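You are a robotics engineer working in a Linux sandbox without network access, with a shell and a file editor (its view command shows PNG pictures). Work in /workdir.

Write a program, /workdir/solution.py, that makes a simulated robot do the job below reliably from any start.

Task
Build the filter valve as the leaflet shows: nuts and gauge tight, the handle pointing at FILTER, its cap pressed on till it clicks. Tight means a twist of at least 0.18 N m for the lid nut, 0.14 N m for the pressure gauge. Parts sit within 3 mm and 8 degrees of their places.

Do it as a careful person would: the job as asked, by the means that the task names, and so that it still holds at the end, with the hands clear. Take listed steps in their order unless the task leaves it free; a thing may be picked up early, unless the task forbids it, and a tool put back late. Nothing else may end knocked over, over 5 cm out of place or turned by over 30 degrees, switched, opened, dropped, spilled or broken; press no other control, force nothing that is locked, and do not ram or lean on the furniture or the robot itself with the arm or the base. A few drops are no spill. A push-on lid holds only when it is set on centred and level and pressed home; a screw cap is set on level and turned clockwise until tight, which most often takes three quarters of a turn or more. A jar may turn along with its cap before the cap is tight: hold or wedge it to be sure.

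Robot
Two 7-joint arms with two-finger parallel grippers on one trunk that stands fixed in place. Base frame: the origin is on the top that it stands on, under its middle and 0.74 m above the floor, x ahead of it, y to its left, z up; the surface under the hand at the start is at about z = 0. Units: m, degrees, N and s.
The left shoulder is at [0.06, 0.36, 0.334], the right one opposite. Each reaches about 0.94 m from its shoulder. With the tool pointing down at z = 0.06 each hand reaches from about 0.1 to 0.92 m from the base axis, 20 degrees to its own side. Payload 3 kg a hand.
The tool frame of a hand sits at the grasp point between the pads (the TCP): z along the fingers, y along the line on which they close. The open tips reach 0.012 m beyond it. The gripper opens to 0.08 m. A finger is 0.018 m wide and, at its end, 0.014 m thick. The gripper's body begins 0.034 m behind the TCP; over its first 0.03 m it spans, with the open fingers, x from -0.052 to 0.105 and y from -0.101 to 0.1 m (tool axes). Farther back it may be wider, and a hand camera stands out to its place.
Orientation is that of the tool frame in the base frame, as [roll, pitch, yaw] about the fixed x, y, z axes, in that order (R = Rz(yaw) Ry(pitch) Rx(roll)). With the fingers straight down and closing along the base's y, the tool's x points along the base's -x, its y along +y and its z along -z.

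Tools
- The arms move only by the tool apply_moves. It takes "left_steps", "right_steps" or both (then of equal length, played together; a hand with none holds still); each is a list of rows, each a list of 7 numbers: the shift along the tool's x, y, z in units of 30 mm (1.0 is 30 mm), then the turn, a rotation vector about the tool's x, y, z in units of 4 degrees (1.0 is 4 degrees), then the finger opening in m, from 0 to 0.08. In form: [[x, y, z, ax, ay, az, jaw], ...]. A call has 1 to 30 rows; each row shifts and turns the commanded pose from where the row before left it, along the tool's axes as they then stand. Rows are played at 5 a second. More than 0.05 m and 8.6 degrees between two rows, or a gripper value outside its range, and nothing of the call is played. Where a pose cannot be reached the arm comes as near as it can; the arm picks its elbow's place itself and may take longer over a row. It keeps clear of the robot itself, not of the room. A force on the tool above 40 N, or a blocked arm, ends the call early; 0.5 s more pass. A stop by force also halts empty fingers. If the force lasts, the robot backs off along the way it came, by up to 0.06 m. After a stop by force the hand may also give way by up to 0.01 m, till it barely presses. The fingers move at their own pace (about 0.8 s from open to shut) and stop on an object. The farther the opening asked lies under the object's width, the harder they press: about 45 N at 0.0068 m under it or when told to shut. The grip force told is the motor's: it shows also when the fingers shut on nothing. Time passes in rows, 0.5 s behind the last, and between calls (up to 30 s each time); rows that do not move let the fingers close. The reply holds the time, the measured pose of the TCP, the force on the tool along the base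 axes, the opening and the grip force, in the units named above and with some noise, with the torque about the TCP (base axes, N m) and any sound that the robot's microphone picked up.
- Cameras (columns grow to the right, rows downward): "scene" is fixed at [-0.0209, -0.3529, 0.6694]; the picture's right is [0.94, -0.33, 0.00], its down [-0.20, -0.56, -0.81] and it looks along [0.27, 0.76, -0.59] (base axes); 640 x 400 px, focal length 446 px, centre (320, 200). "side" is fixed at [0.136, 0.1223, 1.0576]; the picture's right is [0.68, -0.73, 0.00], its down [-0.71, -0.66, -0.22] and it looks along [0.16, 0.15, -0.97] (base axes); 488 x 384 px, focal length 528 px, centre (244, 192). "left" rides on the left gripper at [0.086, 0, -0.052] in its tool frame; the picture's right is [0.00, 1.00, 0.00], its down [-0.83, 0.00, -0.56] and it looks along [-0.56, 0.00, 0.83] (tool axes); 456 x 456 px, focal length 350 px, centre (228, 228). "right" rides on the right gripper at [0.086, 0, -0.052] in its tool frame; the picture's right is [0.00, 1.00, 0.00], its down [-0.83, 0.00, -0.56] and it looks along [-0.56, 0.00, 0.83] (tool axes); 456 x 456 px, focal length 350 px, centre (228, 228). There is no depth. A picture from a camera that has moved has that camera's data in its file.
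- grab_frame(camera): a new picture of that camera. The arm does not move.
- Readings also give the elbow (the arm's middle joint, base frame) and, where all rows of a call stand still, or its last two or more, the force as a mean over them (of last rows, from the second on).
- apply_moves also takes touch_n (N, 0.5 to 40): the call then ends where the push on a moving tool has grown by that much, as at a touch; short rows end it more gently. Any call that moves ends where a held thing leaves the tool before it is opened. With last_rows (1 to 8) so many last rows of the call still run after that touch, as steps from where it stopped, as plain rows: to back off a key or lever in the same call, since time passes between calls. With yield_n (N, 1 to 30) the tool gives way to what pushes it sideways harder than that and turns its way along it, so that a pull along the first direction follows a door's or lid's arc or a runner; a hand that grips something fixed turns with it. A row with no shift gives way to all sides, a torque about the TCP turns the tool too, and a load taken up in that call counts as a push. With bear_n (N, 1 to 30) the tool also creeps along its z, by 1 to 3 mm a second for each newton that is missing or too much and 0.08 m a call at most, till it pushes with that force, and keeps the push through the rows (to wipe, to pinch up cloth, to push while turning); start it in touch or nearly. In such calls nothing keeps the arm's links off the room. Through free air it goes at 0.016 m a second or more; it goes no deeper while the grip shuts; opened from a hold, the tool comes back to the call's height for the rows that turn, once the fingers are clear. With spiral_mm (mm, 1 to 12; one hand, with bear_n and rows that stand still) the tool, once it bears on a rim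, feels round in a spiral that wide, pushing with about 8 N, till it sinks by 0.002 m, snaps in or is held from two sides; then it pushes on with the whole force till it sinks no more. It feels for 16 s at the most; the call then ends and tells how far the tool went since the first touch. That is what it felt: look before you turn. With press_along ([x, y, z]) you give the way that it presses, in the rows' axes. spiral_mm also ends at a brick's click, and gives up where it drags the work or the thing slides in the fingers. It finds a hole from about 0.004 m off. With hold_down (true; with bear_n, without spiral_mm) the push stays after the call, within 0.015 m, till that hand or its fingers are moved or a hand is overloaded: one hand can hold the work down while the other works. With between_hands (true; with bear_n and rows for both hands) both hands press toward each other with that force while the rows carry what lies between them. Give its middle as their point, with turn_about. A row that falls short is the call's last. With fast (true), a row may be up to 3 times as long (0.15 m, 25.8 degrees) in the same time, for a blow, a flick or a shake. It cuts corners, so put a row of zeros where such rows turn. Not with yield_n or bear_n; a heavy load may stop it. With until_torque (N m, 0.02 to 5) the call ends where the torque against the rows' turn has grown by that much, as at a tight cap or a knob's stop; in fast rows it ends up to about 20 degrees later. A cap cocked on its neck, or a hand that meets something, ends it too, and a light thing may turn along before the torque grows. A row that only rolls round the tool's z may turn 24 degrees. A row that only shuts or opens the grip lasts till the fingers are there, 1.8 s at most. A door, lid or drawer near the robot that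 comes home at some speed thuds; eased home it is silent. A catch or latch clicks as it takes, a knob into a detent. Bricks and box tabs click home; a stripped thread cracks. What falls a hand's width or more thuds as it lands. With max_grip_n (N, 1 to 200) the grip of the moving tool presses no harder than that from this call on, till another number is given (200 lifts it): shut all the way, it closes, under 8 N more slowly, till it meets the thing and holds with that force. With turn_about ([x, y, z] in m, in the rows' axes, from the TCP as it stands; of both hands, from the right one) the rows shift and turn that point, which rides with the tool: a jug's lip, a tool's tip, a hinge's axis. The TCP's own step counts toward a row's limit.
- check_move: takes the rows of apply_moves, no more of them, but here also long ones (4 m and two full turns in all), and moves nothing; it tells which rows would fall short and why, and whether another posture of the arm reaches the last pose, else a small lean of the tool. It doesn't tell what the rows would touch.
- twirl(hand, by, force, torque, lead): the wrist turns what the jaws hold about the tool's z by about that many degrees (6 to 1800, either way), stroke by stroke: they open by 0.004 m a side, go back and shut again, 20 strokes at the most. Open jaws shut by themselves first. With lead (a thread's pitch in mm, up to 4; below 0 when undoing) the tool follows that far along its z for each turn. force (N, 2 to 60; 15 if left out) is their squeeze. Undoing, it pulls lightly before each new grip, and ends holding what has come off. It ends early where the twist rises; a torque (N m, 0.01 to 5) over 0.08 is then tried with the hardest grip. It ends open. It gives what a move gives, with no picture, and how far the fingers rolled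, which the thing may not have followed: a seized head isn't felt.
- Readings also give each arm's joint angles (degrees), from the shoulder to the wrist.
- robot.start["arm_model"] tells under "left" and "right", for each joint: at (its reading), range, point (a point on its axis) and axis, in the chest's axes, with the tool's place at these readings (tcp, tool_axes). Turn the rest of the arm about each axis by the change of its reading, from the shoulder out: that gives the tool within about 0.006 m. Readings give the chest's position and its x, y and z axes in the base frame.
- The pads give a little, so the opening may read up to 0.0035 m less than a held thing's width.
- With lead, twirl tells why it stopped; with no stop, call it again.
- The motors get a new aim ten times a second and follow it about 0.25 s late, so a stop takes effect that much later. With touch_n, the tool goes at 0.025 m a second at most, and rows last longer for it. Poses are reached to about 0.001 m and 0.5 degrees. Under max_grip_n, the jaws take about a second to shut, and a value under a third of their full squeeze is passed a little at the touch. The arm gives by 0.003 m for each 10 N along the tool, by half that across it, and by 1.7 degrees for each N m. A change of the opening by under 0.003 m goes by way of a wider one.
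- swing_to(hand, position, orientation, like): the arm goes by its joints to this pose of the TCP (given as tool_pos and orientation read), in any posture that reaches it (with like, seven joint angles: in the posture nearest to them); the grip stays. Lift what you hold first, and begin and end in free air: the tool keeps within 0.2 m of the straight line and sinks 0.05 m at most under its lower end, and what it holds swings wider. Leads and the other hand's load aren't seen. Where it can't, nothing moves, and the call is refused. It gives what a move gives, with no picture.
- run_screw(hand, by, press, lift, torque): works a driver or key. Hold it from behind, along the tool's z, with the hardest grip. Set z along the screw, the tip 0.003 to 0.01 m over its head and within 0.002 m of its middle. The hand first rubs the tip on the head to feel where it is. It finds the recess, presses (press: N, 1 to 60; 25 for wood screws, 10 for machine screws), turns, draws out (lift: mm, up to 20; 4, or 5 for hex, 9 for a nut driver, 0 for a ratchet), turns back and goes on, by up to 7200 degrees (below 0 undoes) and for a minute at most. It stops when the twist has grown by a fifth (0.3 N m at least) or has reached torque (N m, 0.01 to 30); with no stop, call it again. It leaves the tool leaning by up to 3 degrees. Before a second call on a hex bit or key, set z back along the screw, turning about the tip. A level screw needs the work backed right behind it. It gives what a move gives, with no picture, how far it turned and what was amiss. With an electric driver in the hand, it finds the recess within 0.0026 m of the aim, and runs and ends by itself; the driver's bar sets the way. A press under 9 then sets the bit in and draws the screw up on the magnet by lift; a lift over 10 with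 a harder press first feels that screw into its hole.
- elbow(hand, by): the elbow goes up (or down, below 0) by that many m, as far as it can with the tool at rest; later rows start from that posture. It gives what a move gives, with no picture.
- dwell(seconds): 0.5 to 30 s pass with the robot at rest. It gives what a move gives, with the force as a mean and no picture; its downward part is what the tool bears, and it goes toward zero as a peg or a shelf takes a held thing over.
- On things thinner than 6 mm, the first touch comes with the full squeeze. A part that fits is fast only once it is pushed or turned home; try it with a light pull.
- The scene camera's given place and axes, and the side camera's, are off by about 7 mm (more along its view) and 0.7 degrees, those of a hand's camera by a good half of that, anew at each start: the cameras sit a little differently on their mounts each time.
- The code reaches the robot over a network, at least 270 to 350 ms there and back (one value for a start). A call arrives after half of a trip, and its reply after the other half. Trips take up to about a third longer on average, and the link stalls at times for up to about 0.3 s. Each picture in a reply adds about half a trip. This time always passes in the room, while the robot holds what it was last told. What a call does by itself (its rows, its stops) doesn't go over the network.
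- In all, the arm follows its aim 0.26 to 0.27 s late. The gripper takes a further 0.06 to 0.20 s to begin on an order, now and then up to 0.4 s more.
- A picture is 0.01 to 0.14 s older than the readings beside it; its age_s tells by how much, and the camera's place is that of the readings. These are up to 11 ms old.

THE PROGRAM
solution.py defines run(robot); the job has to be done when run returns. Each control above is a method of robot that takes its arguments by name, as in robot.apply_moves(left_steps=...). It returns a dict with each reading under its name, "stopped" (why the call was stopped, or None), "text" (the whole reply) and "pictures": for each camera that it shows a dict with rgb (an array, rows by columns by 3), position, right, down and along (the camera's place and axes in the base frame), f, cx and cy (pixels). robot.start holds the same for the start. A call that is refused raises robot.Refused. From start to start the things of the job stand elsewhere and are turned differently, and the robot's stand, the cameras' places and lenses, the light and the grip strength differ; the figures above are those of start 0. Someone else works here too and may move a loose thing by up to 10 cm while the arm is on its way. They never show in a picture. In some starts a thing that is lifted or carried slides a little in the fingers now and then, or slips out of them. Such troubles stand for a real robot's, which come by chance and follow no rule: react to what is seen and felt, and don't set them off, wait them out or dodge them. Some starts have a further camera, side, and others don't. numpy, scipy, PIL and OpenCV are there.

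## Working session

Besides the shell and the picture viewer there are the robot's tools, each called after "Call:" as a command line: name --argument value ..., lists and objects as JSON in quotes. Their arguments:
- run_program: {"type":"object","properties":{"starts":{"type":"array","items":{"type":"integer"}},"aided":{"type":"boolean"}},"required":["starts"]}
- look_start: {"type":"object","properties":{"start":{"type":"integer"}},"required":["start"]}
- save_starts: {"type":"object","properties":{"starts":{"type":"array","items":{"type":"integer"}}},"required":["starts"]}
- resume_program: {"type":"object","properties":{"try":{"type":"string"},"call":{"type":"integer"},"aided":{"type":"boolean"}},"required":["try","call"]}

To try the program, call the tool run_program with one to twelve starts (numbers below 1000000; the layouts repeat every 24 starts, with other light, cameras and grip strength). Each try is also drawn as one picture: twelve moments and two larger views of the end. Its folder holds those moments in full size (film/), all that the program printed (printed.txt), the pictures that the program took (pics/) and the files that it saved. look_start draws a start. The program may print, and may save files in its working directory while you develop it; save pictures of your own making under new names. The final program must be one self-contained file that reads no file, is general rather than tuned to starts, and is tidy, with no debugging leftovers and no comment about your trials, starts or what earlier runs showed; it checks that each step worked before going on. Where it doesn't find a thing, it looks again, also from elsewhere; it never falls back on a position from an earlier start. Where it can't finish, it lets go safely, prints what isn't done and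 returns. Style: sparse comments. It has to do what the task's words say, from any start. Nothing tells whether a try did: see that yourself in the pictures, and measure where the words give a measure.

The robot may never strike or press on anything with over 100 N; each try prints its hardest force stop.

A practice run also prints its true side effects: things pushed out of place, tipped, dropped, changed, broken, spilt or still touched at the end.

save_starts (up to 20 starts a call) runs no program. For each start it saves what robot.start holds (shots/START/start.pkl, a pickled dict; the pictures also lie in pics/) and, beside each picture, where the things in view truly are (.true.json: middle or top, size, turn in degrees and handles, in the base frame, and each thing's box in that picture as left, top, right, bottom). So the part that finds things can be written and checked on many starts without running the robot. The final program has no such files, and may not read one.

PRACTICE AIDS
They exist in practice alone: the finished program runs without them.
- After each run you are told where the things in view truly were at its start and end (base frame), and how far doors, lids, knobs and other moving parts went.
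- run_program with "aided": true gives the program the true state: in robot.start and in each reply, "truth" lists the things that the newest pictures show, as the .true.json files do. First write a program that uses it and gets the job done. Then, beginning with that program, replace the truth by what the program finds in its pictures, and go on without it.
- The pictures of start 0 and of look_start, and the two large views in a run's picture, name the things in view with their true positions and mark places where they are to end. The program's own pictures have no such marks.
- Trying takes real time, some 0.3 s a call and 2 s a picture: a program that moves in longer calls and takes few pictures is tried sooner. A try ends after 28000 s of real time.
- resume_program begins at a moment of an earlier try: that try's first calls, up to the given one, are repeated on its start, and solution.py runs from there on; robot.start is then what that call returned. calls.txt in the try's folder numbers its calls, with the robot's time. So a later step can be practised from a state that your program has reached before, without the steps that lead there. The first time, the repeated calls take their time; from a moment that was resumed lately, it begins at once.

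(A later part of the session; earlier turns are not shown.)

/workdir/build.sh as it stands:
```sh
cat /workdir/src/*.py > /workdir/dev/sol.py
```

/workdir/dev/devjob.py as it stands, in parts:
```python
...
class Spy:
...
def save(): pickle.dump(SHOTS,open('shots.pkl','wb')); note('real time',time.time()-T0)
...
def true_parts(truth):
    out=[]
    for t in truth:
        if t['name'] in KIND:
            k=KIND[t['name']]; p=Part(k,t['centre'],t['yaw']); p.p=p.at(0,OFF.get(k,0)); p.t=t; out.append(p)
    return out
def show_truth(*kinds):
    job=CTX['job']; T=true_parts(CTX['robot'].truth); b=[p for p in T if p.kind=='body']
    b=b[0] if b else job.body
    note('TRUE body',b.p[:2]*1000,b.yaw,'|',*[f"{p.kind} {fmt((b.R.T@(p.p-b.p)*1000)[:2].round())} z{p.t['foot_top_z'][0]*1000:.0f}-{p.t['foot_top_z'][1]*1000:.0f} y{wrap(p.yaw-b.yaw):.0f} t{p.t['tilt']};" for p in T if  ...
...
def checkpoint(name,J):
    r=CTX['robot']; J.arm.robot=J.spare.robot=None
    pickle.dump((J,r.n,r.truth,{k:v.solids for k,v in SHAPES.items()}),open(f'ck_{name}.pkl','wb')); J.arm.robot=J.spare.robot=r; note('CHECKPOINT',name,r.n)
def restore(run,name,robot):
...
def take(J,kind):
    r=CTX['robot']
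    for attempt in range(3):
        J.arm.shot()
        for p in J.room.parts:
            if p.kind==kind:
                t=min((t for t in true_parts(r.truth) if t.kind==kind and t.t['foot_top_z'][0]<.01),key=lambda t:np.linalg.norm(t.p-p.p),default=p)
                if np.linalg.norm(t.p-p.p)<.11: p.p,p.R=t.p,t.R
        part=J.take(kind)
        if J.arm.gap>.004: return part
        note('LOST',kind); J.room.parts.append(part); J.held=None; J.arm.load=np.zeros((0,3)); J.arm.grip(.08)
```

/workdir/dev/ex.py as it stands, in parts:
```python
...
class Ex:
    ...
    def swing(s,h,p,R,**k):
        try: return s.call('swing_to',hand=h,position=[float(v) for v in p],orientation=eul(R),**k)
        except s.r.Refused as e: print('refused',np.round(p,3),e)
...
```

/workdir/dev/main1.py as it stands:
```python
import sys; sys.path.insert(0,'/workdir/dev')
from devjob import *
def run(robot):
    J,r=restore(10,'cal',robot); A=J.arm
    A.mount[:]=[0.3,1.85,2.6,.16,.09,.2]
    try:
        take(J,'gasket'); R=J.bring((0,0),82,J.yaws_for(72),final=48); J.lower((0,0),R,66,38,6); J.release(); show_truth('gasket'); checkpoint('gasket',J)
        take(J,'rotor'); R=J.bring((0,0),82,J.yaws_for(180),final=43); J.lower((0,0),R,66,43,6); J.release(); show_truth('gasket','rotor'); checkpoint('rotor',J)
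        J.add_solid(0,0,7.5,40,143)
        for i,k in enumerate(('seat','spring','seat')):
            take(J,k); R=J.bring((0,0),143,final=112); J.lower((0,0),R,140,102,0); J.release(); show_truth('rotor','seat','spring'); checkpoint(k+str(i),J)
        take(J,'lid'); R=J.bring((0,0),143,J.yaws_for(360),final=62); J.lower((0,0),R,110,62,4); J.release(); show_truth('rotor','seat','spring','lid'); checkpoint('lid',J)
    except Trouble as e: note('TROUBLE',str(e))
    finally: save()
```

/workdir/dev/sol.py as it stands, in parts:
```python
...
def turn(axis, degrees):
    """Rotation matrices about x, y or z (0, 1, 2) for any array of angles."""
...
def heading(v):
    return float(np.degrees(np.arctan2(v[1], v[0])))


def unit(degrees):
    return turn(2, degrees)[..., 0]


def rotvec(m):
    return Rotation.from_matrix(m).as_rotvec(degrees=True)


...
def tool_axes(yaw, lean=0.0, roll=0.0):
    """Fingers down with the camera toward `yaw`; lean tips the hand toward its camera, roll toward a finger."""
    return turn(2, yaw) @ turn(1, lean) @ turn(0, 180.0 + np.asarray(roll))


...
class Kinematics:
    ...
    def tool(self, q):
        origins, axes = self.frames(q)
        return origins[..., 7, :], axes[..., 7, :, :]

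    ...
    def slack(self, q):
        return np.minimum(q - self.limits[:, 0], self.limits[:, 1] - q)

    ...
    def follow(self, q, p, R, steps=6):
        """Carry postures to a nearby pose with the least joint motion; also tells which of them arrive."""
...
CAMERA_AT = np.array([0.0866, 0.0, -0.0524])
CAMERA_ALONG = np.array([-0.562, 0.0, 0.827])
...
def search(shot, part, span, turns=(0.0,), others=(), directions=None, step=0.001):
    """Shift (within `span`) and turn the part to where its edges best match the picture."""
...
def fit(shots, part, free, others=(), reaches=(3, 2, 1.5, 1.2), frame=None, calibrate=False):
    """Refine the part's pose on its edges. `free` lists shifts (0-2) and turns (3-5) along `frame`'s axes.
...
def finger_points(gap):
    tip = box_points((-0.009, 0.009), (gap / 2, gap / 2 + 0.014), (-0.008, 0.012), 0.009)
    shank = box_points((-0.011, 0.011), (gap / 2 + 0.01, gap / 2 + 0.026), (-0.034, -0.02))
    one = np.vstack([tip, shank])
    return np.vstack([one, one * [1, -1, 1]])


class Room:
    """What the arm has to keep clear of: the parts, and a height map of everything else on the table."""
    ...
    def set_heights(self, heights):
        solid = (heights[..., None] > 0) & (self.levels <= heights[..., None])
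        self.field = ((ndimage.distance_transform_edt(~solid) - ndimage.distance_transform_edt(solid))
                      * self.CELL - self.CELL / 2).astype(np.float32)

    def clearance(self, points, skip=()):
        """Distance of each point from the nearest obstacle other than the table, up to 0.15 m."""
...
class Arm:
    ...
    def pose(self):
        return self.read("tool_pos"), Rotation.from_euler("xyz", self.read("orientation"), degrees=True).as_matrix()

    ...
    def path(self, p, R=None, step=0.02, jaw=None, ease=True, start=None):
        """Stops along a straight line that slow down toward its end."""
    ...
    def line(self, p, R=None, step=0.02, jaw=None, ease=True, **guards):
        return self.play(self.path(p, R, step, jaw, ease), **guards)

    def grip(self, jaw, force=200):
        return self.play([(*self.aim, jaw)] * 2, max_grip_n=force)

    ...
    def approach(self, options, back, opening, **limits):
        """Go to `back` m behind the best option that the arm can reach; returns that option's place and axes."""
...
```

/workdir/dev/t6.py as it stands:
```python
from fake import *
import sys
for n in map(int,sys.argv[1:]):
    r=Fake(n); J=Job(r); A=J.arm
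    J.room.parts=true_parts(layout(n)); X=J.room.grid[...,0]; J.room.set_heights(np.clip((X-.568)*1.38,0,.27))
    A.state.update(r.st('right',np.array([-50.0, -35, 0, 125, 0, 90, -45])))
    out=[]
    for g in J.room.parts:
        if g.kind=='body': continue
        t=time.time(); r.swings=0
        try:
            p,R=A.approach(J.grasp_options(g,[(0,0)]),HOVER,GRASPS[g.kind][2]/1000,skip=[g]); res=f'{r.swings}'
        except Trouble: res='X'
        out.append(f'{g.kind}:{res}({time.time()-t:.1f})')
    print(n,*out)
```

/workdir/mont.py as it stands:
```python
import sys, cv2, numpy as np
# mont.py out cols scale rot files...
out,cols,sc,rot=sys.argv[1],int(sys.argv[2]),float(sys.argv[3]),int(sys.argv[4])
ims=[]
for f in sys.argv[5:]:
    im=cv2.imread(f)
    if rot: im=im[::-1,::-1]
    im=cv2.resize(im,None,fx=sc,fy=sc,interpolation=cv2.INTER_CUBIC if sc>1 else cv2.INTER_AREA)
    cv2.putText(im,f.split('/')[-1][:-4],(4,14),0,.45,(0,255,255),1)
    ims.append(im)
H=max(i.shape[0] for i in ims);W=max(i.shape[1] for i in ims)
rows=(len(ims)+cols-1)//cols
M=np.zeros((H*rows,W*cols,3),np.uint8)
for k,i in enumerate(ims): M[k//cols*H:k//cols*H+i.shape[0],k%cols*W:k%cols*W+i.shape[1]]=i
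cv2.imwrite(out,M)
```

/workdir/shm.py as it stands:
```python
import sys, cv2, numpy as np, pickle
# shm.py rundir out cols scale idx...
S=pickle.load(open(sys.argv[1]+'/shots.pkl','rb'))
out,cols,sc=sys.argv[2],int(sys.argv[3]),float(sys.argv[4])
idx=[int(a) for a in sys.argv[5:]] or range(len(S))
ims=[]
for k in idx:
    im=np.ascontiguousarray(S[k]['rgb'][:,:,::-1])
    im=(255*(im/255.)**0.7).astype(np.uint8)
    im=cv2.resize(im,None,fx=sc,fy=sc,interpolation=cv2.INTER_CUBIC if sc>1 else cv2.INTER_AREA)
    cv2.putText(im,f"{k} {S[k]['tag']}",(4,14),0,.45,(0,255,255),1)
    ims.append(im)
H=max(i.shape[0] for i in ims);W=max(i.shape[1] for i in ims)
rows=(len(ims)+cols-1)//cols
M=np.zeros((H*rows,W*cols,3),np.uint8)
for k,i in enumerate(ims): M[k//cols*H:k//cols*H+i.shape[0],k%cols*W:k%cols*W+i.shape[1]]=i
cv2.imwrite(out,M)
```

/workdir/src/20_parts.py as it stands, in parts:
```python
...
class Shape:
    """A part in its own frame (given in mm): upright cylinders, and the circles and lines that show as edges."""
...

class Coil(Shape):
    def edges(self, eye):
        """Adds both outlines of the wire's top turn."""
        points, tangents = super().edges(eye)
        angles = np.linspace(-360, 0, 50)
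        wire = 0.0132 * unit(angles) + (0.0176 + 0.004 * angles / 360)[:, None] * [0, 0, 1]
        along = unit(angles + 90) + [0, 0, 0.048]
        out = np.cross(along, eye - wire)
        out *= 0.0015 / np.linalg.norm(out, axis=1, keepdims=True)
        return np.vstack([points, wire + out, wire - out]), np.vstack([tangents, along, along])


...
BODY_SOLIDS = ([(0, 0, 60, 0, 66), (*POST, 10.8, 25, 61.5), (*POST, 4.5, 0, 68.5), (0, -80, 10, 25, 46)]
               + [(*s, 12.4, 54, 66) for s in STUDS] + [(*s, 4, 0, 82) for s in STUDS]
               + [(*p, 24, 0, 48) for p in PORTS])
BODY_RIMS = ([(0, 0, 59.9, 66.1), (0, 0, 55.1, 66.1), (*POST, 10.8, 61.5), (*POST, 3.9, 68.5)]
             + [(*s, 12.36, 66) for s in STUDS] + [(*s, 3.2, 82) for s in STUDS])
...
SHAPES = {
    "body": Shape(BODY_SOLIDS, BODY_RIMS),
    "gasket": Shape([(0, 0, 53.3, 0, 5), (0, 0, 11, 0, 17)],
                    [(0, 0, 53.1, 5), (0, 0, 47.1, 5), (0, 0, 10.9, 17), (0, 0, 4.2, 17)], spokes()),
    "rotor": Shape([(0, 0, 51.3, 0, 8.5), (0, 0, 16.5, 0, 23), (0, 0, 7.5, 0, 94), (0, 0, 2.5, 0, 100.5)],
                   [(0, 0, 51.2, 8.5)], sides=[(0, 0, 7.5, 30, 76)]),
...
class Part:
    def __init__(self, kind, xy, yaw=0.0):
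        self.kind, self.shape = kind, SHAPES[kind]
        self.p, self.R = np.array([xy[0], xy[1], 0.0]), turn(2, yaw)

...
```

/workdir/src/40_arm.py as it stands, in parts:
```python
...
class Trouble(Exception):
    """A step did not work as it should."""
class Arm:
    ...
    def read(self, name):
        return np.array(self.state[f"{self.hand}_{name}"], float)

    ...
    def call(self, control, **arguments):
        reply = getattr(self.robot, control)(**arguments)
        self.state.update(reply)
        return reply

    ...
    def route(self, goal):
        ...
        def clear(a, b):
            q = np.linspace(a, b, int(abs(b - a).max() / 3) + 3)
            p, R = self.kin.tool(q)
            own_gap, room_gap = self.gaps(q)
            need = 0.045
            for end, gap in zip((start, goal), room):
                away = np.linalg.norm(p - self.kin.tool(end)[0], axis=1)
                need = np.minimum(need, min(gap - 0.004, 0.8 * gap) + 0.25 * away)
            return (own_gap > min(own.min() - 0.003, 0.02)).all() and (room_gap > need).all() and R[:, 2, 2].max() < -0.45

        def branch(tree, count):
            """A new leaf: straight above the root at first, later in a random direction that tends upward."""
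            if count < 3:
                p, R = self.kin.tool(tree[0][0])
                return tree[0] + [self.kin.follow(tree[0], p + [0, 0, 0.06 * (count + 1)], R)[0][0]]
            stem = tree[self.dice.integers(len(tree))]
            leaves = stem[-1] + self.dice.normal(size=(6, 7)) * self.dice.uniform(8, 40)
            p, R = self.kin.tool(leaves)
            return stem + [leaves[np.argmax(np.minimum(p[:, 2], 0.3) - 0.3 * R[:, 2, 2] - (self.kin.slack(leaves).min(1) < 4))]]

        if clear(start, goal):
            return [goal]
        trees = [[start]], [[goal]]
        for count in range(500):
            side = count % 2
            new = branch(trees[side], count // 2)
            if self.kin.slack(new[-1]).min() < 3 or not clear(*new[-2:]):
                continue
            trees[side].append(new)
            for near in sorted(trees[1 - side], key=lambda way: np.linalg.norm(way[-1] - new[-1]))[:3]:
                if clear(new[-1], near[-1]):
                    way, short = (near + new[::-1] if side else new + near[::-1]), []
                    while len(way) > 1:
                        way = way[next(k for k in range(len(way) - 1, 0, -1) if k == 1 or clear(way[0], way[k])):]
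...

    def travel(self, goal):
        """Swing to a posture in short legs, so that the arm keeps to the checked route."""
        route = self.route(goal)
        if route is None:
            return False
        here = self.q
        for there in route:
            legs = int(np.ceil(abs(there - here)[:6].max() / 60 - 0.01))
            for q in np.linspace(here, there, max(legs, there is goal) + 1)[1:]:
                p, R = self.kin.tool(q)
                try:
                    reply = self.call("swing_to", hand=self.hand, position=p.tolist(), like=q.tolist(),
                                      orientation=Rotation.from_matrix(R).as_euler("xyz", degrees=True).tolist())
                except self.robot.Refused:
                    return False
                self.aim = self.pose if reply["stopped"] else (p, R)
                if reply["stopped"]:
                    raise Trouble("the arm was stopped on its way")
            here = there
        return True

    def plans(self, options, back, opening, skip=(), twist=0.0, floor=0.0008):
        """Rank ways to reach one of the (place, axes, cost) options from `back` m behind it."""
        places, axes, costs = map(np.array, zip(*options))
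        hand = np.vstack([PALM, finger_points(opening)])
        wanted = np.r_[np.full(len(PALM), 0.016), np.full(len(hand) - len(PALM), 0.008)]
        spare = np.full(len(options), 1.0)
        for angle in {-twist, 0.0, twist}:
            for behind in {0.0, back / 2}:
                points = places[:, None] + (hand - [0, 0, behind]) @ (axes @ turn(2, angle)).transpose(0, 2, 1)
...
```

```bash
cd /workdir && python - <<'E'
s=open('src/40_arm.py').read()
a=s.index('        def branch(tree, count):')
b=s.index('        if clear(start, goal):')
s=s[:a]+'''        def branch(tree, toward, count):
            """A new leaf: straight above the root at first, later a random one that tends up and to the other end."""
            if count < 3:
                p, R = self.kin.tool(tree[0][0])
                return tree[0] + [self.kin.follow(tree[0], p + [0, 0, 0.06 * (count + 1)], R)[0][0]]
            stem = tree[self.dice.integers(len(tree))]
            leaves = stem[-1] + self.dice.normal(size=(max(4, 400 // count), 7)) * self.dice.uniform(6, 30)
            p, R = self.kin.tool(leaves)
            merit = (np.minimum(p[:, 2], 0.26) - 0.4 * R[:, 2, 2] - np.linalg.norm(leaves - toward, axis=1) / 1000
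                     - (self.kin.slack(leaves).min(1) < 4))
            return stem + [leaves[merit.argmax()]]

'''+s[b:]
s=s.replace("new = branch(trees[side], count // 2)","new = branch(trees[side], (goal, start)[side], count // 2)")
s=s.replace("R[:, 2, 2].max() < -0.45","R[:, 2, 2].max() < -0.6")
a=s.index('    def travel(self, goal):')
b=s.index('    def plans(')
s=s[:a]+'''    def swing(self, start, goal, longest=60.0):
        """Swing from posture to posture in legs, short enough to keep the arm on the checked way."""
        span = abs(goal - start)[:6].max()
        if span <= longest:
            p, R = self.kin.tool(goal)
            try:
                reply = self.call("swing_to", hand=self.hand, position=p.tolist(), like=goal.tolist(),
                                  orientation=Rotation.from_matrix(R).as_euler("xyz", degrees=True).tolist())
                self.aim = self.pose if reply["stopped"] else (p, R)
                if reply["stopped"]:
                    raise Trouble("the arm was stopped on its way")
                return True
            except self.robot.Refused:
                if span < 5:
                    return False
        stops = np.linspace(start, goal, max(2, int(np.ceil(span / longest))) + 1)
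        return all(self.swing(a, b) for a, b in zip(stops, stops[1:]))

    def travel(self, goal):
        route = self.route(goal)
        return route is not None and all(self.swing(a, b) for a, b in zip([self.q] + route, route))

'''+s[b:]
open('src/40_arm.py','w').write(s)
E
sh build.sh; cd dev; python t6.py 14 0 1 2 3; cd ..; cp dev/main1.py solution.py; sed -i "s/restore(10,'cal',robot)/restore(12,'gasket',robot)/; /take(J,'gasket')/d; s/J.lower((0,0),R,66,43,6)/J.lower((0,0),R,66,49,6)/; s/final=43/final=49/" solution.py; cat solution.py
```

```text
14 gasket:4(0.3) rotor:X(0.0) seat:X(0.0) seat:4(0.2) spring:4(0.3) lid:4(0.2) collar:4(0.6) handle:X(0.0) nut:4(0.5) nut:4(0.1) nut:4(0.2) nut:1(0.2) cap:4(0.3) gauge:2(0.2)
0 gasket:X(0.1) rotor:5(0.1) seat:5(0.5) seat:3(0.2) spring:4(0.2) lid:2(0.2) collar:4(0.4) handle:X(0.0) nut:5(0.4) nut:2(0.2) nut:1(0.3) nut:1(0.3) cap:4(0.3) gauge:4(0.2)
1 gasket:X(0.2) rotor:X(0.0) seat:1(0.1) seat:X(0.0) spring:4(0.3) lid:2(0.2) collar:3(0.3) handle:4(0.1) nut:2(0.1) nut:4(0.2) nut:1(0.3) nut:4(0.2) cap:2(0.2) gauge:2(0.2)
2 gasket:2(0.3) rotor:2(0.0) seat:X(0.0) seat:3(0.2) spring:3(0.3) lid:4(0.2) collar:4(0.3) handle:X(0.0) nut:4(0.1) nut:1(0.2) nut:1(0.2) nut:1(0.2) cap:X(0.1) gauge:4(0.3)
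3 gasket:X(0.2) rotor:4(0.1) seat:5(0.2) seat:1(0.1) spring:3(0.1) lid:4(0.4) collar:X(0.1) handle:2(0.0) nut:4(0.3) nut:1(0.3) nut:2(0.1) nut:2(0.3) cap:2(0.3) gauge:4(0.1)
import sys; sys.path.insert(0,'/workdir/dev')
from devjob import *
def run(robot):
    J,r=restore(12,'gasket',robot); A=J.arm
    A.mount[:]=[0.3,1.85,2.6,.16,.09,.2]
    try:
        take(J,'rotor'); R=J.bring((0,0),82,J.yaws_for(180),final=49); J.lower((0,0),R,66,49,6); J.release(); show_truth('gasket','rotor'); checkpoint('rotor',J)
        J.add_solid(0,0,7.5,40,143)
        for i,k in enumerate(('seat','spring','seat')):
            take(J,k); R=J.bring((0,0),143,final=112); J.lower((0,0),R,140,102,0); J.release(); show_truth('rotor','seat','spring'); checkpoint(k+str(i),J)
        take(J,'lid'); R=J.bring((0,0),143,J.yaws_for(360),final=62); J.lower((0,0),R,110,62,4); J.release(); show_truth('rotor','seat','spring','lid'); checkpoint('lid',J)
    except Trouble as e: note('TROUBLE',str(e))
    finally: save()
```

Call:
resume_program --try "012_start14" --call 47 --aided true

```text
start 14: the program ran to its end; ended at 142 s after 33 calls; force stops 0; side effects: none; picture: runs/015_start14/film.png
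truly, at the start (base frame, m): filter valve body middle [0.371, 0.62, 0.041], turned -90.0 degrees; spider gasket middle [0.282, 0.43, 0.009], turned -174.0 degrees; valve rotor middle [0.255, 0.183, 0.05], turned 174.0 degrees; spring seat middle [0.522, 0.638, 0.004], turned 91.0 degrees; spring seat middle [0.26, 0.785, 0.004], turned 72.0 degrees; valve spring middle [0.335, 0.288, 0.01], turned -97.0 degrees; valve lid middle [0.459, 0.255, 0.028], turned -90.0 degrees; thrust collar middle [0.21, 0.532, 0.004], turned 80.0 degrees; valve handle middle [0.519, 0.475, 0.009], turned 168.0 degrees; lid nut middle [0.372, 0.44, 0.008], turned -92.0 degrees; lid nut middle [0.498, 0.367, 0.008], turned -63.0 degrees; lid nut middle [0.373, 0.491, 0.008], turned -103.0 degrees; lid nut middle [0.423, 0.435, 0.008], turned -94.0 degrees; stem cap middle [0.172, 0.708, 0.006], turned -95.0 degrees; pressure gauge middle [0.382, 0.821, 0.015], turned 6.0 degrees; carton of backwash hose middle [0.655, 0.0, 0.04], turned -92.0 degrees
truly, at the end (base frame, m): filter valve body middle [0.371, 0.62, 0.041], turned -90.0 degrees; spider gasket middle [0.38, 0.62, 0.056], turned 134.0 degrees; valve rotor middle [0.38, 0.619, 0.103], turned 90.0 degrees; spring seat middle [0.522, 0.638, 0.004], turned 91.0 degrees; spring seat middle [0.26, 0.785, 0.004], turned 72.0 degrees; valve lid middle [0.459, 0.255, 0.028], turned -90.0 degrees; thrust collar middle [0.21, 0.532, 0.004], turned 80.0 degrees; valve handle middle [0.519, 0.475, 0.009], turned 168.0 degrees; lid nut middle [0.498, 0.367, 0.008], turned -63.0 degrees; lid nut middle [0.373, 0.491, 0.008], turned -103.0 degrees; lid nut middle [0.423, 0.435, 0.008], turned -94.0 degrees; stem cap middle [0.172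, 0.708, 0.006], turned -95.0 degrees; pressure gauge middle [0.382, 0.821, 0.015], turned 6.0 degrees; filter valve leaflet middle [0.664, 0.45, 0.133], turned -90.0 degrees; carton of filter cartridges middle [0.655, 0.86, 0.06], turned -87.0 degrees
```

```bash
cd /workdir && cat runs/015*/log.txt | grep -v refused; python shm.py runs/015_start14 pics/a.png 3 1 2 3 4;  python shm.py runs/012_start14 pics/b.png 3 1 3 4;python mont.py 2>/dev/null; python -c "
import cv2,numpy as np
a=cv2.imread('pics/a.png');b=cv2.imread('pics/b.png');cv2.imwrite('pics/a.png',np.vstack([b,a]))"
```

```text
#56/1 located rotor [0.255 0.183 0] 174.0 0.848
#60/1 gripped 0.0096 [22.3] [-0.3 -0.2 -0.5]
#61/2 hold rotor [-0.527 0 87.8] moved [0.112 -0.0885 -0.247] [1.4e-15 -0.306 -4.99e-14] 0.729
#71/3 hold rotor [-0.527 0 87.8] moved [0.0534 -0.056 -0.416] [-4.14e-15 0.182 -4.02e-14] 0.646
#71/3 body [-0.00977 0.176 0] -89.9 0.795
#72/3 off [0.0569 0.151 0.602]
#73/3 entered 62.6 [-0.3 0.4 -1.5] None
#74/3 lowered 52.4 [-0.2 0.8 0.4] stopped in row 5 (left hand): the force on the tool changed by as much as was asked; the commanded pose now li
#78/4 body [-0.0192 -0.166 0] -89.9 0.755
#78/4 TRUE body [380.5 620.0] -90.0 | gasket [-0 -1.0] z48-65 y-136 t0; rotor [1.0 -1.0] z53-153 y-180 t0;
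#78/4 CHECKPOINT rotor 78
#79/5 TROUBLE no way for the arm to get there
#79/5 real time 84.8
```

View /workdir/pics/a.png

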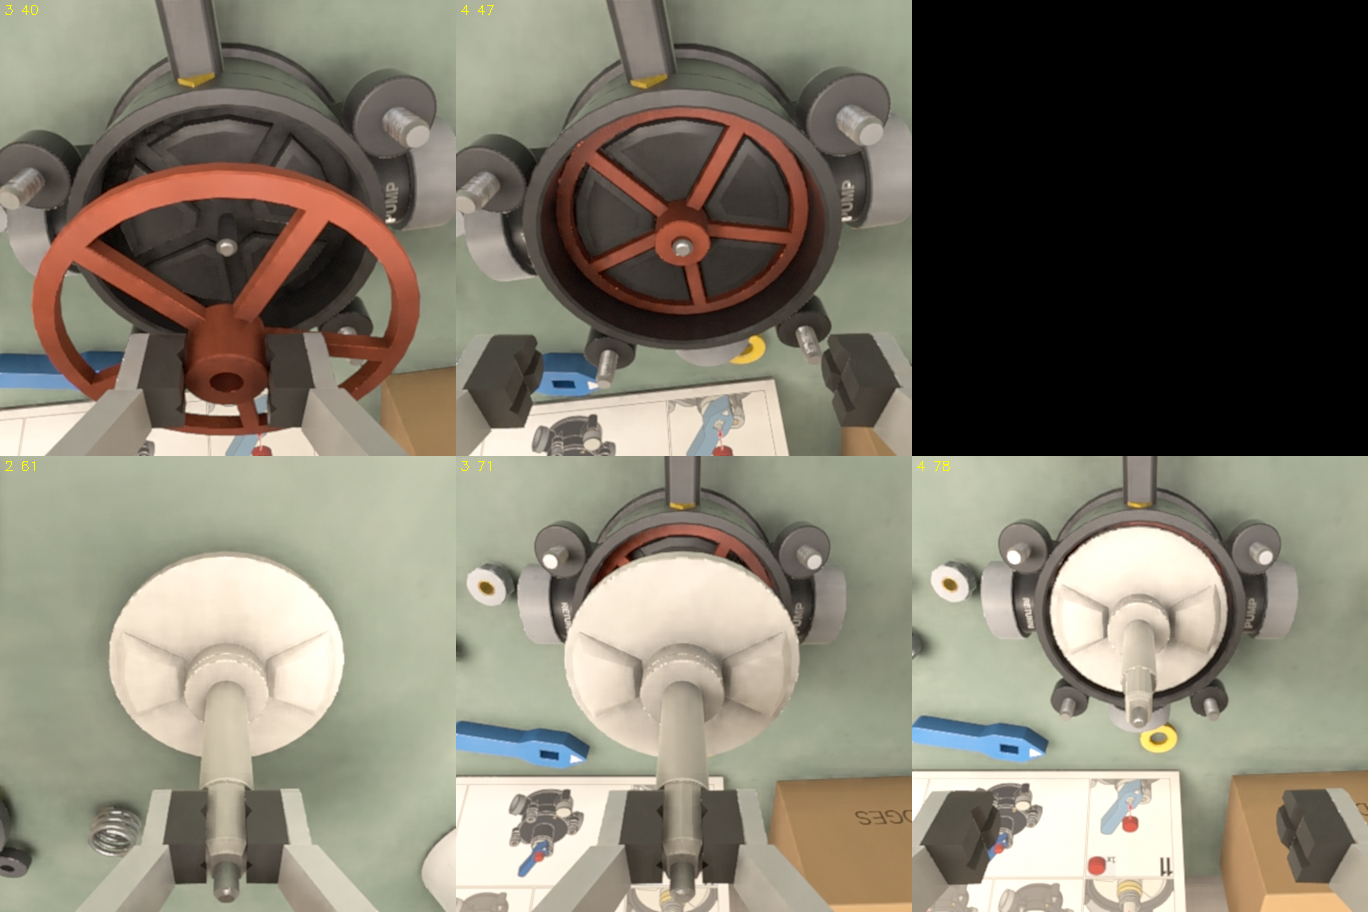

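```bash
cd /workdir && python - <<'E'
s=open('src/20_parts.py').read()
s=s.replace('''class Coil(Shape):''','''class Assembly(Shape):
    """The body together with the parts that have been fitted to it."""

    def __init__(self):
        super().__init__(BODY_SOLIDS, BODY_RIMS)

    def add(self, shape, at):
        shift = np.array([at[0], at[1], 0, at[2], at[2]])
        self.solids = np.vstack([self.solids, shape.solids + shift])
        self.sides = np.vstack([self.sides, shape.sides + shift])
        self.points = np.vstack([self.points, shape.points + at])
        self.tangents = np.vstack([self.tangents, shape.tangents])
        self.height = self.solids[:, 4].max()


class Coil(Shape):''')
s=s.replace('''    "body": Shape(BODY_SOLIDS, BODY_RIMS),
''','')
s=s.replace("self.kind, self.shape = kind, SHAPES[kind]",'self.kind, self.shape = kind, Assembly() if kind == "body" else SHAPES[kind]')
open('src/20_parts.py','w').write(s)
E
cat > src/60_job.py <<'E'
# ---------------------------------------------------------------- the job

# In mm: width between the pads, height of the TCP and of the pads' contact over the foot, lowest fingertip height.
GRASPS = {"gasket": (22, 18.6, 11.5, 6.2), "rotor": (10.5, 88, 85, 70), "seat": (34.6, 13.4, 4.5, 1.2),
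          "spring": (29.4, 15, 10, 1.2), "lid": (49, 55, 49, 30), "nut": (24.6, 15, 9, 1.2), "gauge": (42, 26, 21, 8),
          "collar": (42.6, 13.4, 4.5, 1.2), "handle": (30, 15, 10, 1.2), "cap": (24.6, 13.4, 6.5, 1.2)}
TURNED = ("body", "gasket", "lid", "handle", "spring")
HOVER = 0.06
STEM_TOP = 149.5


class Job:
    def __init__(self, robot):
        state = dict(robot.start)
        self.room = Room()
        self.arm, self.spare = (Arm(robot, hand, state, self.room) for hand in ("left", "right"))
        self.arm.other, self.spare.other = self.spare, self.arm
        self.body, self.held, self.hold = None, None, None

    def park_spare_arm(self):
        p, R = self.spare.aim
        self.spare.line([p[0] - 0.1, p[1], 0.42], step=0.04, ease=False)
        if not self.spare.travel(np.array([-50.0, -35, 0, 125, 0, 90, -45])):
            raise Trouble("the right arm cannot be parked")

    def view(self, target, distance, yaws, leans, gap=0.08):
        """Take a picture of a place from the handiest of the given directions."""
        options = []
        for yaw in yaws:
            for rank, lean in enumerate(leans):
                R = tool_axes(yaw, lean)
                options.append((target - R @ (CAMERA_AT + distance * CAMERA_ALONG), R, 0.4 * rank))
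        self.arm.approach(options, 0.0, gap, floor=0.03)
        self.arm.line(*self.arm.aim)
        return self.arm.shot()

    def calibrate(self):
        shots = []
        for offset, lean, distance, aside in ((0, -34, 0.24, 0), (0, 0, 0.2, 0.05), (90, 0, 0.2, -0.05),
                                              (180, 0, 0.2, 0.05), (270, 0, 0.2, -0.05)):
            yaws = 180 + offset + np.arange(-30, 31, 15)
            try:
                shots.append(self.view(self.body.at(z=60) + aside * unit(270 + offset), distance, yaws, (lean, lean - 10)))
            except Trouble:
                continue
            if len(shots) == 1:
                search(shots[0], self.body, 0.02, np.arange(-6, 7, 2), step=0.002)
        quality = fit(shots, self.body, [0, 1, 5], reaches=(12, 10, 8, 6, 4, 3, 2, 1.5, 1.2, 1.2), calibrate=True)
        note("calibrated", self.arm.mount, self.body.p, self.body.yaw, quality)

    def locate(self, shot, part, span=0.012, others=()):
        turns = {"spring": np.arange(0, 360, 30)}.get(part.kind, np.arange(-6, 7, 3) if part.kind in TURNED else (0,))
        search(shot, part, span, turns, others)
        return fit([shot], part, [0, 1, 5] if part.kind in TURNED else [0, 1], others)

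    def grasp_options(self, part, tilted):
        width, height, contact, lowest = np.array(GRASPS[part.kind]) / 1000
        flats = part.kind in ("rotor", "handle")
        yaws = part.yaw + np.array([90, 270]) if flats else np.arange(0, 360, 15 if tilted else 10)
        leans = (0, -10, 10, -20, 20, -30, 30) if tilted else (0,)
        rolls = (0, -8, 8, -15, 15, -22, 22) if tilted and part.kind == "handle" else (0,)
        options = []
        for lean in leans:
            for roll in rolls:
                R = tool_axes(0, lean, roll)
                drop = -(finger_points(width + 0.012) @ R.T)[:, 2].min()
                for R in tool_axes(yaws, lean, roll):
                    p = part.p + [0, 0, contact] - (height - contact) * R[:, 2]
                    p[2] = max(p[2], part.p[2] + lowest + drop)
                    options.append((p, R, np.hypot(lean, roll) / 14 + 2.5 * bool(lean or roll)))
        return options

    def pick(self, part):
        arm = self.arm
        opening = GRASPS[part.kind][0] / 1000 + 0.012
        back = 0.035 if part.kind == "rotor" else HOVER
        p, R = arm.approach(self.grasp_options(part, True), back, opening, skip=[part])
        arm.grip(0.08)
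        before = part.p.copy(), part.yaw
        quality = self.locate(arm.shot(), part)
        note("located", part.kind, part.p, part.yaw, quality, "tilt", np.degrees(np.arccos(-R[2, 2])))
        spin = turn(2, part.yaw - before[1] if part.kind == "handle" else 0)
        p, R = part.p + spin @ (p - before[0]), spin @ R
        arm.line(p - 0.03 * R[:, 2], R, jaw=opening)
        if arm.line(p, step=0.005, touch_n=5):
            raise Trouble("the fingers met something")
        tool = arm.pose
        arm.grip(0.0, 25)
        note("gripped", arm.gap, arm.read("gripper_force"), arm.read("ft_force"))
        offset = tool[1].T @ (part.p - tool[0])
        offset[1] -= (offset + tool[1][2] * GRASPS[part.kind][2] / 1000)[1]
        self.held, self.hold = part, (offset, tool[1].T @ part.R)
        self.room.parts.remove(part)
        arm.line(p - back * R[:, 2])
        arm.load = offset + np.vstack([part.shape.radius * unit(np.arange(0, 360, 30)), [0, 0, 0]]) @ self.hold[1].T
        if arm.gap < 0.004:
            raise Trouble("lost")

    def set_aside(self):
        """Put the held part down where the upright hand can take it."""
        arm, part = self.arm, self.held
        spots = self.room.grid[::3, ::3].reshape(-1, 3)
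        reach = np.linalg.norm((spots - arm.kin.shoulder)[:, :2], axis=1)
        spots = spots[(reach > 0.3) & (reach < 0.6) & (spots[:, 0] > 0.2)]
        room = np.minimum(self.room.clearance(spots + [0, 0, 0.004]) - part.shape.radius,
                          self.room.clearance(spots + [0, 0, 0.05]) - 0.06)
        cost = 3 * np.clip(1 - room / 0.05, 0, 2) ** 2 + np.linalg.norm(spots - part.p, axis=1)
        upright = self.hold[1].T
        options = [(self.tool_for(spots[k], R), R, cost[k]) for k in np.argsort(cost)[:12]
                   for R in turn(2, np.arange(0, 360, 20)) @ upright]
        p, R = arm.approach(options, 0.05, arm.gap + 0.012, floor=-0.002)
        arm.line(p + [0, 0, 0.005], step=0.008, touch_n=4)
        stopped = arm.line(p - [0, 0, 0.001], step=0.001, ease=False, touch_n=3)
        note("set aside", self.foot_height(), stopped)
        part.p, part.R = (arm.pose[0] + R @ self.hold[0]) * [1, 1, 0], R @ self.hold[1]
        self.room.parts.append(part)
        self.let_go(0.05)

    def let_go(self, rise):
        arm = self.arm
        arm.grip(min(arm.gap + 0.012, 0.08))
        self.held, arm.load = None, np.zeros((0, 3))
        arm.line(arm.aim[0] - rise * arm.aim[1][:, 2], step=0.012)

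    def check_hold(self, shot):
        part, (p, R) = self.held, shot.tool
        part.p, part.R = p + R @ self.hold[0], R @ self.hold[1]
        first = part.p, part.R
        quality = fit([shot], part, [0, 1, 2, 4, 5] if part.kind in TURNED else [0, 1, 2, 4], frame=R)
        note("hold", part.kind, self.hold[0] * 1000, "moved", R.T @ (part.p - first[0]) * 1000, rotvec(R.T @ part.R @ first[1].T @ R).round(1), quality)
        part.p, part.R = first

    def tool_for(self, foot, R):
        return foot - R @ self.hold[0]

    def bring(self, spot, entry, yaws=None, twist=0.0, final=None):
        """Hover with the held part over a spot of the body; returns the tool's axes."""
        arm, body = self.arm, self.body
        yaws = np.arange(0, 360, 10) if yaws is None else yaws
        options = [(self.tool_for(body.at(*spot, final), R), R, 0.0) for R in tool_axes(np.array(yaws))]
        before = body.yaw
        p, R = arm.approach(options, (entry - final + 22) / 1000, arm.gap + 0.01, twist=twist, skip=[body] * (self.held.kind == "gasket"))
        arm.line(*arm.aim)
        shot = arm.shot()
        self.check_hold(shot)
        old = body.p
        quality = fit([shot], body, [0, 1, 5], [self.held])
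        note("body", (body.p - old) * 1000, body.yaw, quality)
        return turn(2, body.yaw - before) @ R

    def lower(self, spot, R, entry, final, beyond=3, force=4):
        """Lower the held part over `spot`; returns its foot's height (mm) where it stopped."""
        arm = self.arm

        def at(z):
            return self.tool_for(self.body.at(*spot, z), R)

        arm.line(at(entry + 4), R, step=0.004)
        note("off", (arm.pose[0] - arm.aim[0]) * 1000)
        stopped = arm.line(at(max(entry - 4, final)), step=0.001, ease=False, touch_n=4)
        note("entered", self.foot_height(), arm.read("ft_force"), bool(stopped))
        if not stopped and entry - 4 > final + 3:
            stopped = arm.line(at(final + 3), step=0.002, ease=False, touch_n=6)
            note("lowered", self.foot_height(), arm.read("ft_force"), bool(stopped))
        if not stopped and beyond:
            stopped = arm.line(at(final - beyond), step=0.001, ease=False, touch_n=force)
            note("seated", self.foot_height(), arm.read("ft_force"), bool(stopped))
        return self.foot_height()

    def foot_height(self):
        p, R = self.arm.pose
        return 1000 * (p + R @ self.hold[0])[2]

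    def release(self, at, rise=HOVER):
        part = self.held
        self.let_go(rise)
        self.body.shape.add(part.shape, np.array(at) / 1000)
        self.arm.grip(0.08)
        shot = self.arm.shot()
        old = self.body.p
        quality = fit([shot], self.body, [0, 1, 5])
        note("body", (self.body.p - old) * 1000, self.body.yaw, quality)
        return shot

    def take(self, kind):
        part = min((p for p in self.room.parts if p.kind == kind), key=lambda p: np.linalg.norm(p.p - self.body.p))
        self.pick(part)
        while self.hold[1][2, 2] > -0.999:
            self.set_aside()
            self.pick(part)
        return part

    def yaws_for(self, period):
        """Tool yaws that give the held part the body's yaw."""
        offset = heading((tool_axes(0) @ self.hold[1])[:, 0])
        return self.body.yaw - offset + np.arange(0, 360, period)


def note(*things):
    pass
E
sh build.sh
python - <<'E'
s=open('/workdir/dev/devjob.py').read()
s=s.replace('''        part=J.take(kind)
        if J.arm.gap>.004: return part
        note('LOST',kind); J.room.parts.append(part);''','''        try: return J.take(kind)
        except Trouble as e:
            if str(e)!='lost': raise
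        note('LOST',kind); J.room.parts.append(J.held);''')
s=s.replace(",{k:v.solids for k,v in SHAPES.items()})",",0)")
open('/workdir/dev/devjob.py','w').write(s)
E
cat > solution.py <<'E'
import sys; sys.path.insert(0,'/workdir/dev')
from devjob import *
def run(robot):
    r=Spy(robot); J=Job(r); CTX['job']=J; A=J.arm
    try:
        J.room.parts=true_parts(r.truth); J.body=B=[p for p in J.room.parts if p.kind=='body'][0]
        X=J.room.grid[...,0]; J.room.set_heights(np.clip((X-.568)*1.38,0,.27))
        J.park_spare_arm(); J.calibrate(); checkpoint('cal',J)
        take(J,'gasket'); R=J.bring((0,0),82,J.yaws_for(72),final=44); J.lower((0,0),R,66,44,3); J.release((0,0,44)); show_truth('gasket'); checkpoint('gasket',J)
        take(J,'rotor'); R=J.bring((0,0),82,J.yaws_for(180),final=49); J.lower((0,0),R,66,49,3); J.release((0,0,49)); show_truth('gasket','rotor'); checkpoint('rotor',J)
        for i,(k,z) in enumerate((('seat',72),('spring',80),('seat',99))):
            take(J,k); R=J.bring((0,0),STEM_TOP,final=108); J.lower((0,0),R,144,108,0); J.release((0,0,z)); show_truth('rotor','seat','spring'); checkpoint(k+str(i),J)
        take(J,'lid'); R=J.bring((0,0),STEM_TOP,J.yaws_for(360),final=66); J.lower((0,0),R,100,66,3,10); J.release((0,0,66)); show_truth('rotor','seat','spring','lid'); checkpoint('lid',J)
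    except Trouble as e: note('TROUBLE',str(e))
    finally: save()
E
```

```text
(no output)
```

Call:
run_program --starts '[14]' --aided true

```text
start 14: the program ran to its end; ended at 335 s after 183 calls; force stops 0; side effects: none; picture: runs/016_start14/film.png
truly, at the start (base frame, m): filter valve body middle [0.371, 0.62, 0.041], turned -90.0 degrees; spider gasket middle [0.282, 0.43, 0.009], turned -174.0 degrees; valve rotor middle [0.255, 0.183, 0.05], turned 174.0 degrees; spring seat middle [0.522, 0.638, 0.004], turned 91.0 degrees; spring seat middle [0.26, 0.785, 0.004], turned 72.0 degrees; valve spring middle [0.335, 0.288, 0.01], turned -97.0 degrees; valve lid middle [0.459, 0.255, 0.028], turned -90.0 degrees; thrust collar middle [0.21, 0.532, 0.004], turned 80.0 degrees; valve handle middle [0.519, 0.475, 0.009], turned 168.0 degrees; lid nut middle [0.372, 0.44, 0.008], turned -92.0 degrees; lid nut middle [0.498, 0.367, 0.008], turned -63.0 degrees; lid nut middle [0.373, 0.491, 0.008], turned -103.0 degrees; lid nut middle [0.423, 0.435, 0.008], turned -94.0 degrees; stem cap middle [0.172, 0.708, 0.006], turned -95.0 degrees; pressure gauge middle [0.382, 0.821, 0.015], turned 6.0 degrees; carton of backwash hose middle [0.655, 0.0, 0.04], turned -92.0 degrees
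truly, at the end (base frame, m): filter valve body middle [0.371, 0.62, 0.041], turned -90.0 degrees; spider gasket middle [0.38, 0.62, 0.053], turned 54.0 degrees; valve rotor middle [0.38, 0.62, 0.099], turned 90.0 degrees; spring seat middle [0.381, 0.62, 0.077], turned 54.0 degrees; spring seat middle [0.381, 0.62, 0.104], turned 4.0 degrees; valve spring middle [0.382, 0.618, 0.09], turned 173.0 degrees; valve lid middle [0.384, 0.619, 0.103], turned -93.0 degrees; thrust collar middle [0.21, 0.532, 0.004], turned 80.0 degrees; valve handle middle [0.519, 0.475, 0.009], turned 168.0 degrees; lid nut middle [0.372, 0.44, 0.008], turned -92.0 degrees; lid nut middle [0.498, 0.367, 0.008], turned -63.0 degrees; lid nut middle [0.373, 0.491, 0.008], turned -103.0 degrees; lid nut middle [0.423, 0.435, 0.008], turned -94.0 degrees; stem cap middle [0.172, 0.708, 0.006], turned -95.0 degrees; pressure gauge middle [0.382, 0.821, 0.015], turned 6.0 degrees; filter valve leaflet middle [0.664, 0.45, 0.133], turned -90.0 degrees
```

```bash
cd /workdir && cat runs/016*/log.txt | grep -v refused; grep -c refused runs/016*/log.txt
```

```text
#1/-1    >> right joints allow a turn about the tool's z of [60.0, -300.0]
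#19/4 calibrated [0.52 1.8 2.8 0.144 -0.0204 0.463] [0.38 0.62 0] -90.2 0.775
#19/4 CHECKPOINT cal 19
#27/6 located gasket [0.282 0.43 0] -173.7 0.883 tilt 0
#30/6 gripped 0.021 [22.8] [0.9 -0.3 0.1]
#37/7 hold gasket [0.141 -0.0201 18.9] moved [0.787 -0.192 -0.57] [-0 0.1 -0.7] 0.614
#37/7 body [-0.0134 0.0867 0] -90.3 0.664
#38/7 off [0.509 0.31 0.599]
#39/7 entered 62.5 [0.3 -0.4 0] False
#40/7 lowered 62.0 [-0.9 -0.5 -0.4] True
#44/8 body [0.132 0.432 0] -90.2 0.8
#44/8 TRUE body [380.5 620.0] -90.0 | gasket [-0 -1.0] z44-61 y144 t0;
#44/8 CHECKPOINT gasket 44
#52/10 located rotor [0.255 0.183 0] 174.0 0.798 tilt 0
#55/10 gripped 0.0096 [22.5] [-0.1 -0.5 0.5]
#64/11 hold rotor [-0.161 -0.297 87.8] moved [0.198 0.315 0.0684] [-0 -0.1 0] 0.705
#64/11 body [-0.0961 -0.497 0] -90.2 0.854
#65/11 off [0.558 0.037 0.000571]
#66/11 entered 61.7 [0.1 -0.3 -1.4] False
#67/11 lowered 52.7 [-0.2 0.6 -0.7] False
#68/11 seated 49.3 [-0.4 -0.9 0.8] True
#72/12 body [-0.0654 0.256 0] -90.2 0.702
#72/12 TRUE body [380.5 620.0] -90.0 | gasket [-0 -1.0] z44-61 y144 t0; rotor [-0 -1.0] z49-150 y-180 t0;
#72/12 CHECKPOINT rotor 72
#78/14 located seat [0.522 0.638 0] 91.0 0.743 tilt 10.0
#81/14 gripped 0.0328 [23.2] [-0.5 -0.5 0.8]
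#87/14 set aside -0.203 stopped in row 6 (left hand): the force on the tool changed by as much as was asked; the commanded pose now li
#93/15 located seat [0.281 0.912 0] 120.0 0.652 tilt 0
#96/15 gripped 0.0329 [21.5] [0 -0.2 0.3]
#102/16 hold seat [0.287 -0.0157 14.2] moved [-3.0 -0.295 1.6] [0 -2.4 0] 0.42
#102/16 body [0.202 -0.202 0] -90.2 0.742
#103/16 off [0.0871 -0.237 0.698]
#104/16 entered 139.9 [0 -0.3 0.5] False
#105/16 lowered 111.5 [0.5 -1.0 0.3] False
#109/17 body [-0.0381 -0.0694 0] -90.2 0.681
#109/17 TRUE body [380.5 620.0] -90.0 | rotor [-0 -1.0] z49-150 y-180 t0; seat [0 1.0] z73-81 y144 t0;
#109/17 CHECKPOINT seat0 109
#117/19 located spring [0.334 0.287 0] -9.6 0.51 tilt 0
#120/19 gripped 0.0295 [21.7] [0.6 0.2 0.1]
#129/20 hold spring [-0.11 0.0175 15.0] moved [-1.6 0.0223 0.628] [-0 1.3 -0.5] 0.4
#129/20 body [-0.0782 0.143 0] -90.2 0.749
#130/20 off [0.649 -0.68 -0.199]
#131/20 entered 140.0 [-0.1 0.4 0.7] False
#132/20 lowered 110.8 [-0.9 -0.1 -1.5] False
#136/21 body [0.0552 -0.159 0] -90.2 0.714
#136/21 TRUE body [380.5 620.0] -90.0 | rotor [-0 -1.0] z49-150 y-180 t0; seat [0 1.0] z73-81 y144 t0; spring [2.0 2.0] z81-100 y-97 t0;
#136/21 CHECKPOINT spring1 136
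#142/23 located seat [0.26 0.785 0] 72.0 0.608 tilt 0
#145/23 gripped 0.0335 [22.9] [0.4 -0.9 0]
#151/24 hold seat [0.12 0.00785 13.3] moved [-1.7 -0.301 1.2] [0 -0.1 0] 0.523
#151/24 body [-0.161 -0.192 0] -90.2 0.752
#152/24 off [0.413 0.374 -0.2]
#153/24 entered 139.8 [0.1 1.0 -0.3] False
#154/24 lowered 111.6 [0.1 -0.7 -0.8] False
#158/25 body [0.292 0.119 0] -90.2 0.723
#158/25 TRUE body [380.5 620.0] -90.0 | rotor [-0 -1.0] z49-150 y-180 t0; seat [0 1.0] z73-81 y144 t0; seat [0 1.0] z100-108 y94 t0; spring [2.0 2.0] z81-100 y-97 t0;
#158/25 CHECKPOINT seat2 158
#164/27 located lid [0.455 0.255 0] -90.3 0.759 tilt 0
#167/27 gripped 0.0505 [21.6] [-0.8 0.3 0.6]
#174/28 hold lid [0.212 0.0855 55.6] moved [0.883 -0.231 0.0597] [-0 0.1 0.1] 0.46
#174/28 body [-0.521 -0.202 0] -89.8 0.91
#175/28 off [1.0 0.131 0.2]
#176/28 entered 96.8 [0.1 0.2 -2.3] False
#177/28 lowered 76.4 [-0.7 -0.6 -0.3] True
#181/29 body [0.354 0.497 0] -90.1 0.23
#181/29 TRUE body [380.5 620.0] -90.0 | rotor [-0 -1.0] z49-150 y-180 t0; seat [0 1.0] z73-81 y144 t0; seat [0 1.0] z100-108 y94 t0; spring [2.0 2.0] z81-100 y-97 t0; lid [1.0 0] z75-131 y-3 t0;
#181/29 CHECKPOINT lid 181
#181/29 real time 364.1
2
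```

```bash
cd /workdir && python shm.py runs/016_start14 pics/a.png 3 1 16 20 25 27 28 29; grep -E "^17[5-9] " runs/016*/spy.txt | cut -c1-520
```

```text
175 apply_moves 11.4s {'left_steps': 30} {'stopped': None, 'clock': 321.9, 'left_tool_pos': [0.3808, 0.6193, 0.1598], 'left_orientation': [-180.0, 0.0, 45.0], 'left_ft_force': [0.3, -0.3, -2.6], 'left_moment': [0.0, 0.0, 0.01], 'left_finger_gap': 0.0498, 'left_gripper_force': 22.4, 'left_joint angles': [-25.0, -4.5, -14.4, 153.8, -2.2, 30.5, -172.4]}
176 apply_moves 5.3s {'left_steps': 8, 'touch_n': 4} {'stopped': None, 'clock': 324.5, 'left_tool_pos': [0.3806, 0.6193, 0.1524], 'left_orientation': [-180.0, 0.0, 45.0], 'left_ft_force': [0.1, 0.2, -2.3], 'left_moment': [0.01, 0.01, 0.02], 'left_finger_gap': 0.0498, 'left_gripper_force': 22.2, 'left_joint angles': [-24.8, -3.3, -14.4, 153.9, -1.6, 29.2, -172.8]}
177 apply_moves 7.3s {'left_steps': 14, 'touch_n': 6} {'stopped': "stopped in row 13 (left hand): the force on the tool changed by as much as was asked; the commanded pose now lies on the row's line, as far along as the tool got", 'clock': 328.0, 'left_tool_pos': [0.3809, 0.6196, 0.132], 'left_orientation': [-180.0, 0.0, 45.0], 'left_ft_force': [-0.7, -0.6, -0.3], 'left_moment': [0.07, 0.04, 0.01], 'left_finger_gap': 0.0498, 'left_gripper_force': 22.4, 'left_joint angles': [-24.5, 0.3, -14.4, 154.1, 0.2, 25.5, -174
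178 apply_moves 4.6s {'left_steps': 2, 'max_grip_n': 200} {'stopped': None, 'clock': 329.6, 'left_tool_pos': [0.3808, 0.6195, 0.1319], 'left_orientation': [-180.0, 0.0, 45.0], 'left_ft_force': [0.9, 0.0, -0.4], 'left_mean force': [0.02, -0.16, -0.24], 'left_moment': [-0.02, 0.03, 0.02], 'left_finger_gap': 0.0617, 'left_gripper_force': 0.1, 'left_joint angles': [-24.5, 0.3, -14.4, 154.1, 0.2, 25.5, -174.1]}
179 apply_moves 2.0s {'left_steps': 10} {'stopped': None, 'clock': 332.5, 'left_tool_pos': [0.3802, 0.6193, 0.1918], 'left_orientation': [-180.0, 0.0, 45.0], 'left_ft_force': [0.2, 0.1, 0.1], 'left_moment': [-0.01, 0.01, 0.03], 'left_finger_gap': 0.0617, 'left_gripper_force': 0.0, 'left_joint angles': [-25.1, -9.6, -14.4, 153.0, -4.0, 36.3, -171.1]}
```

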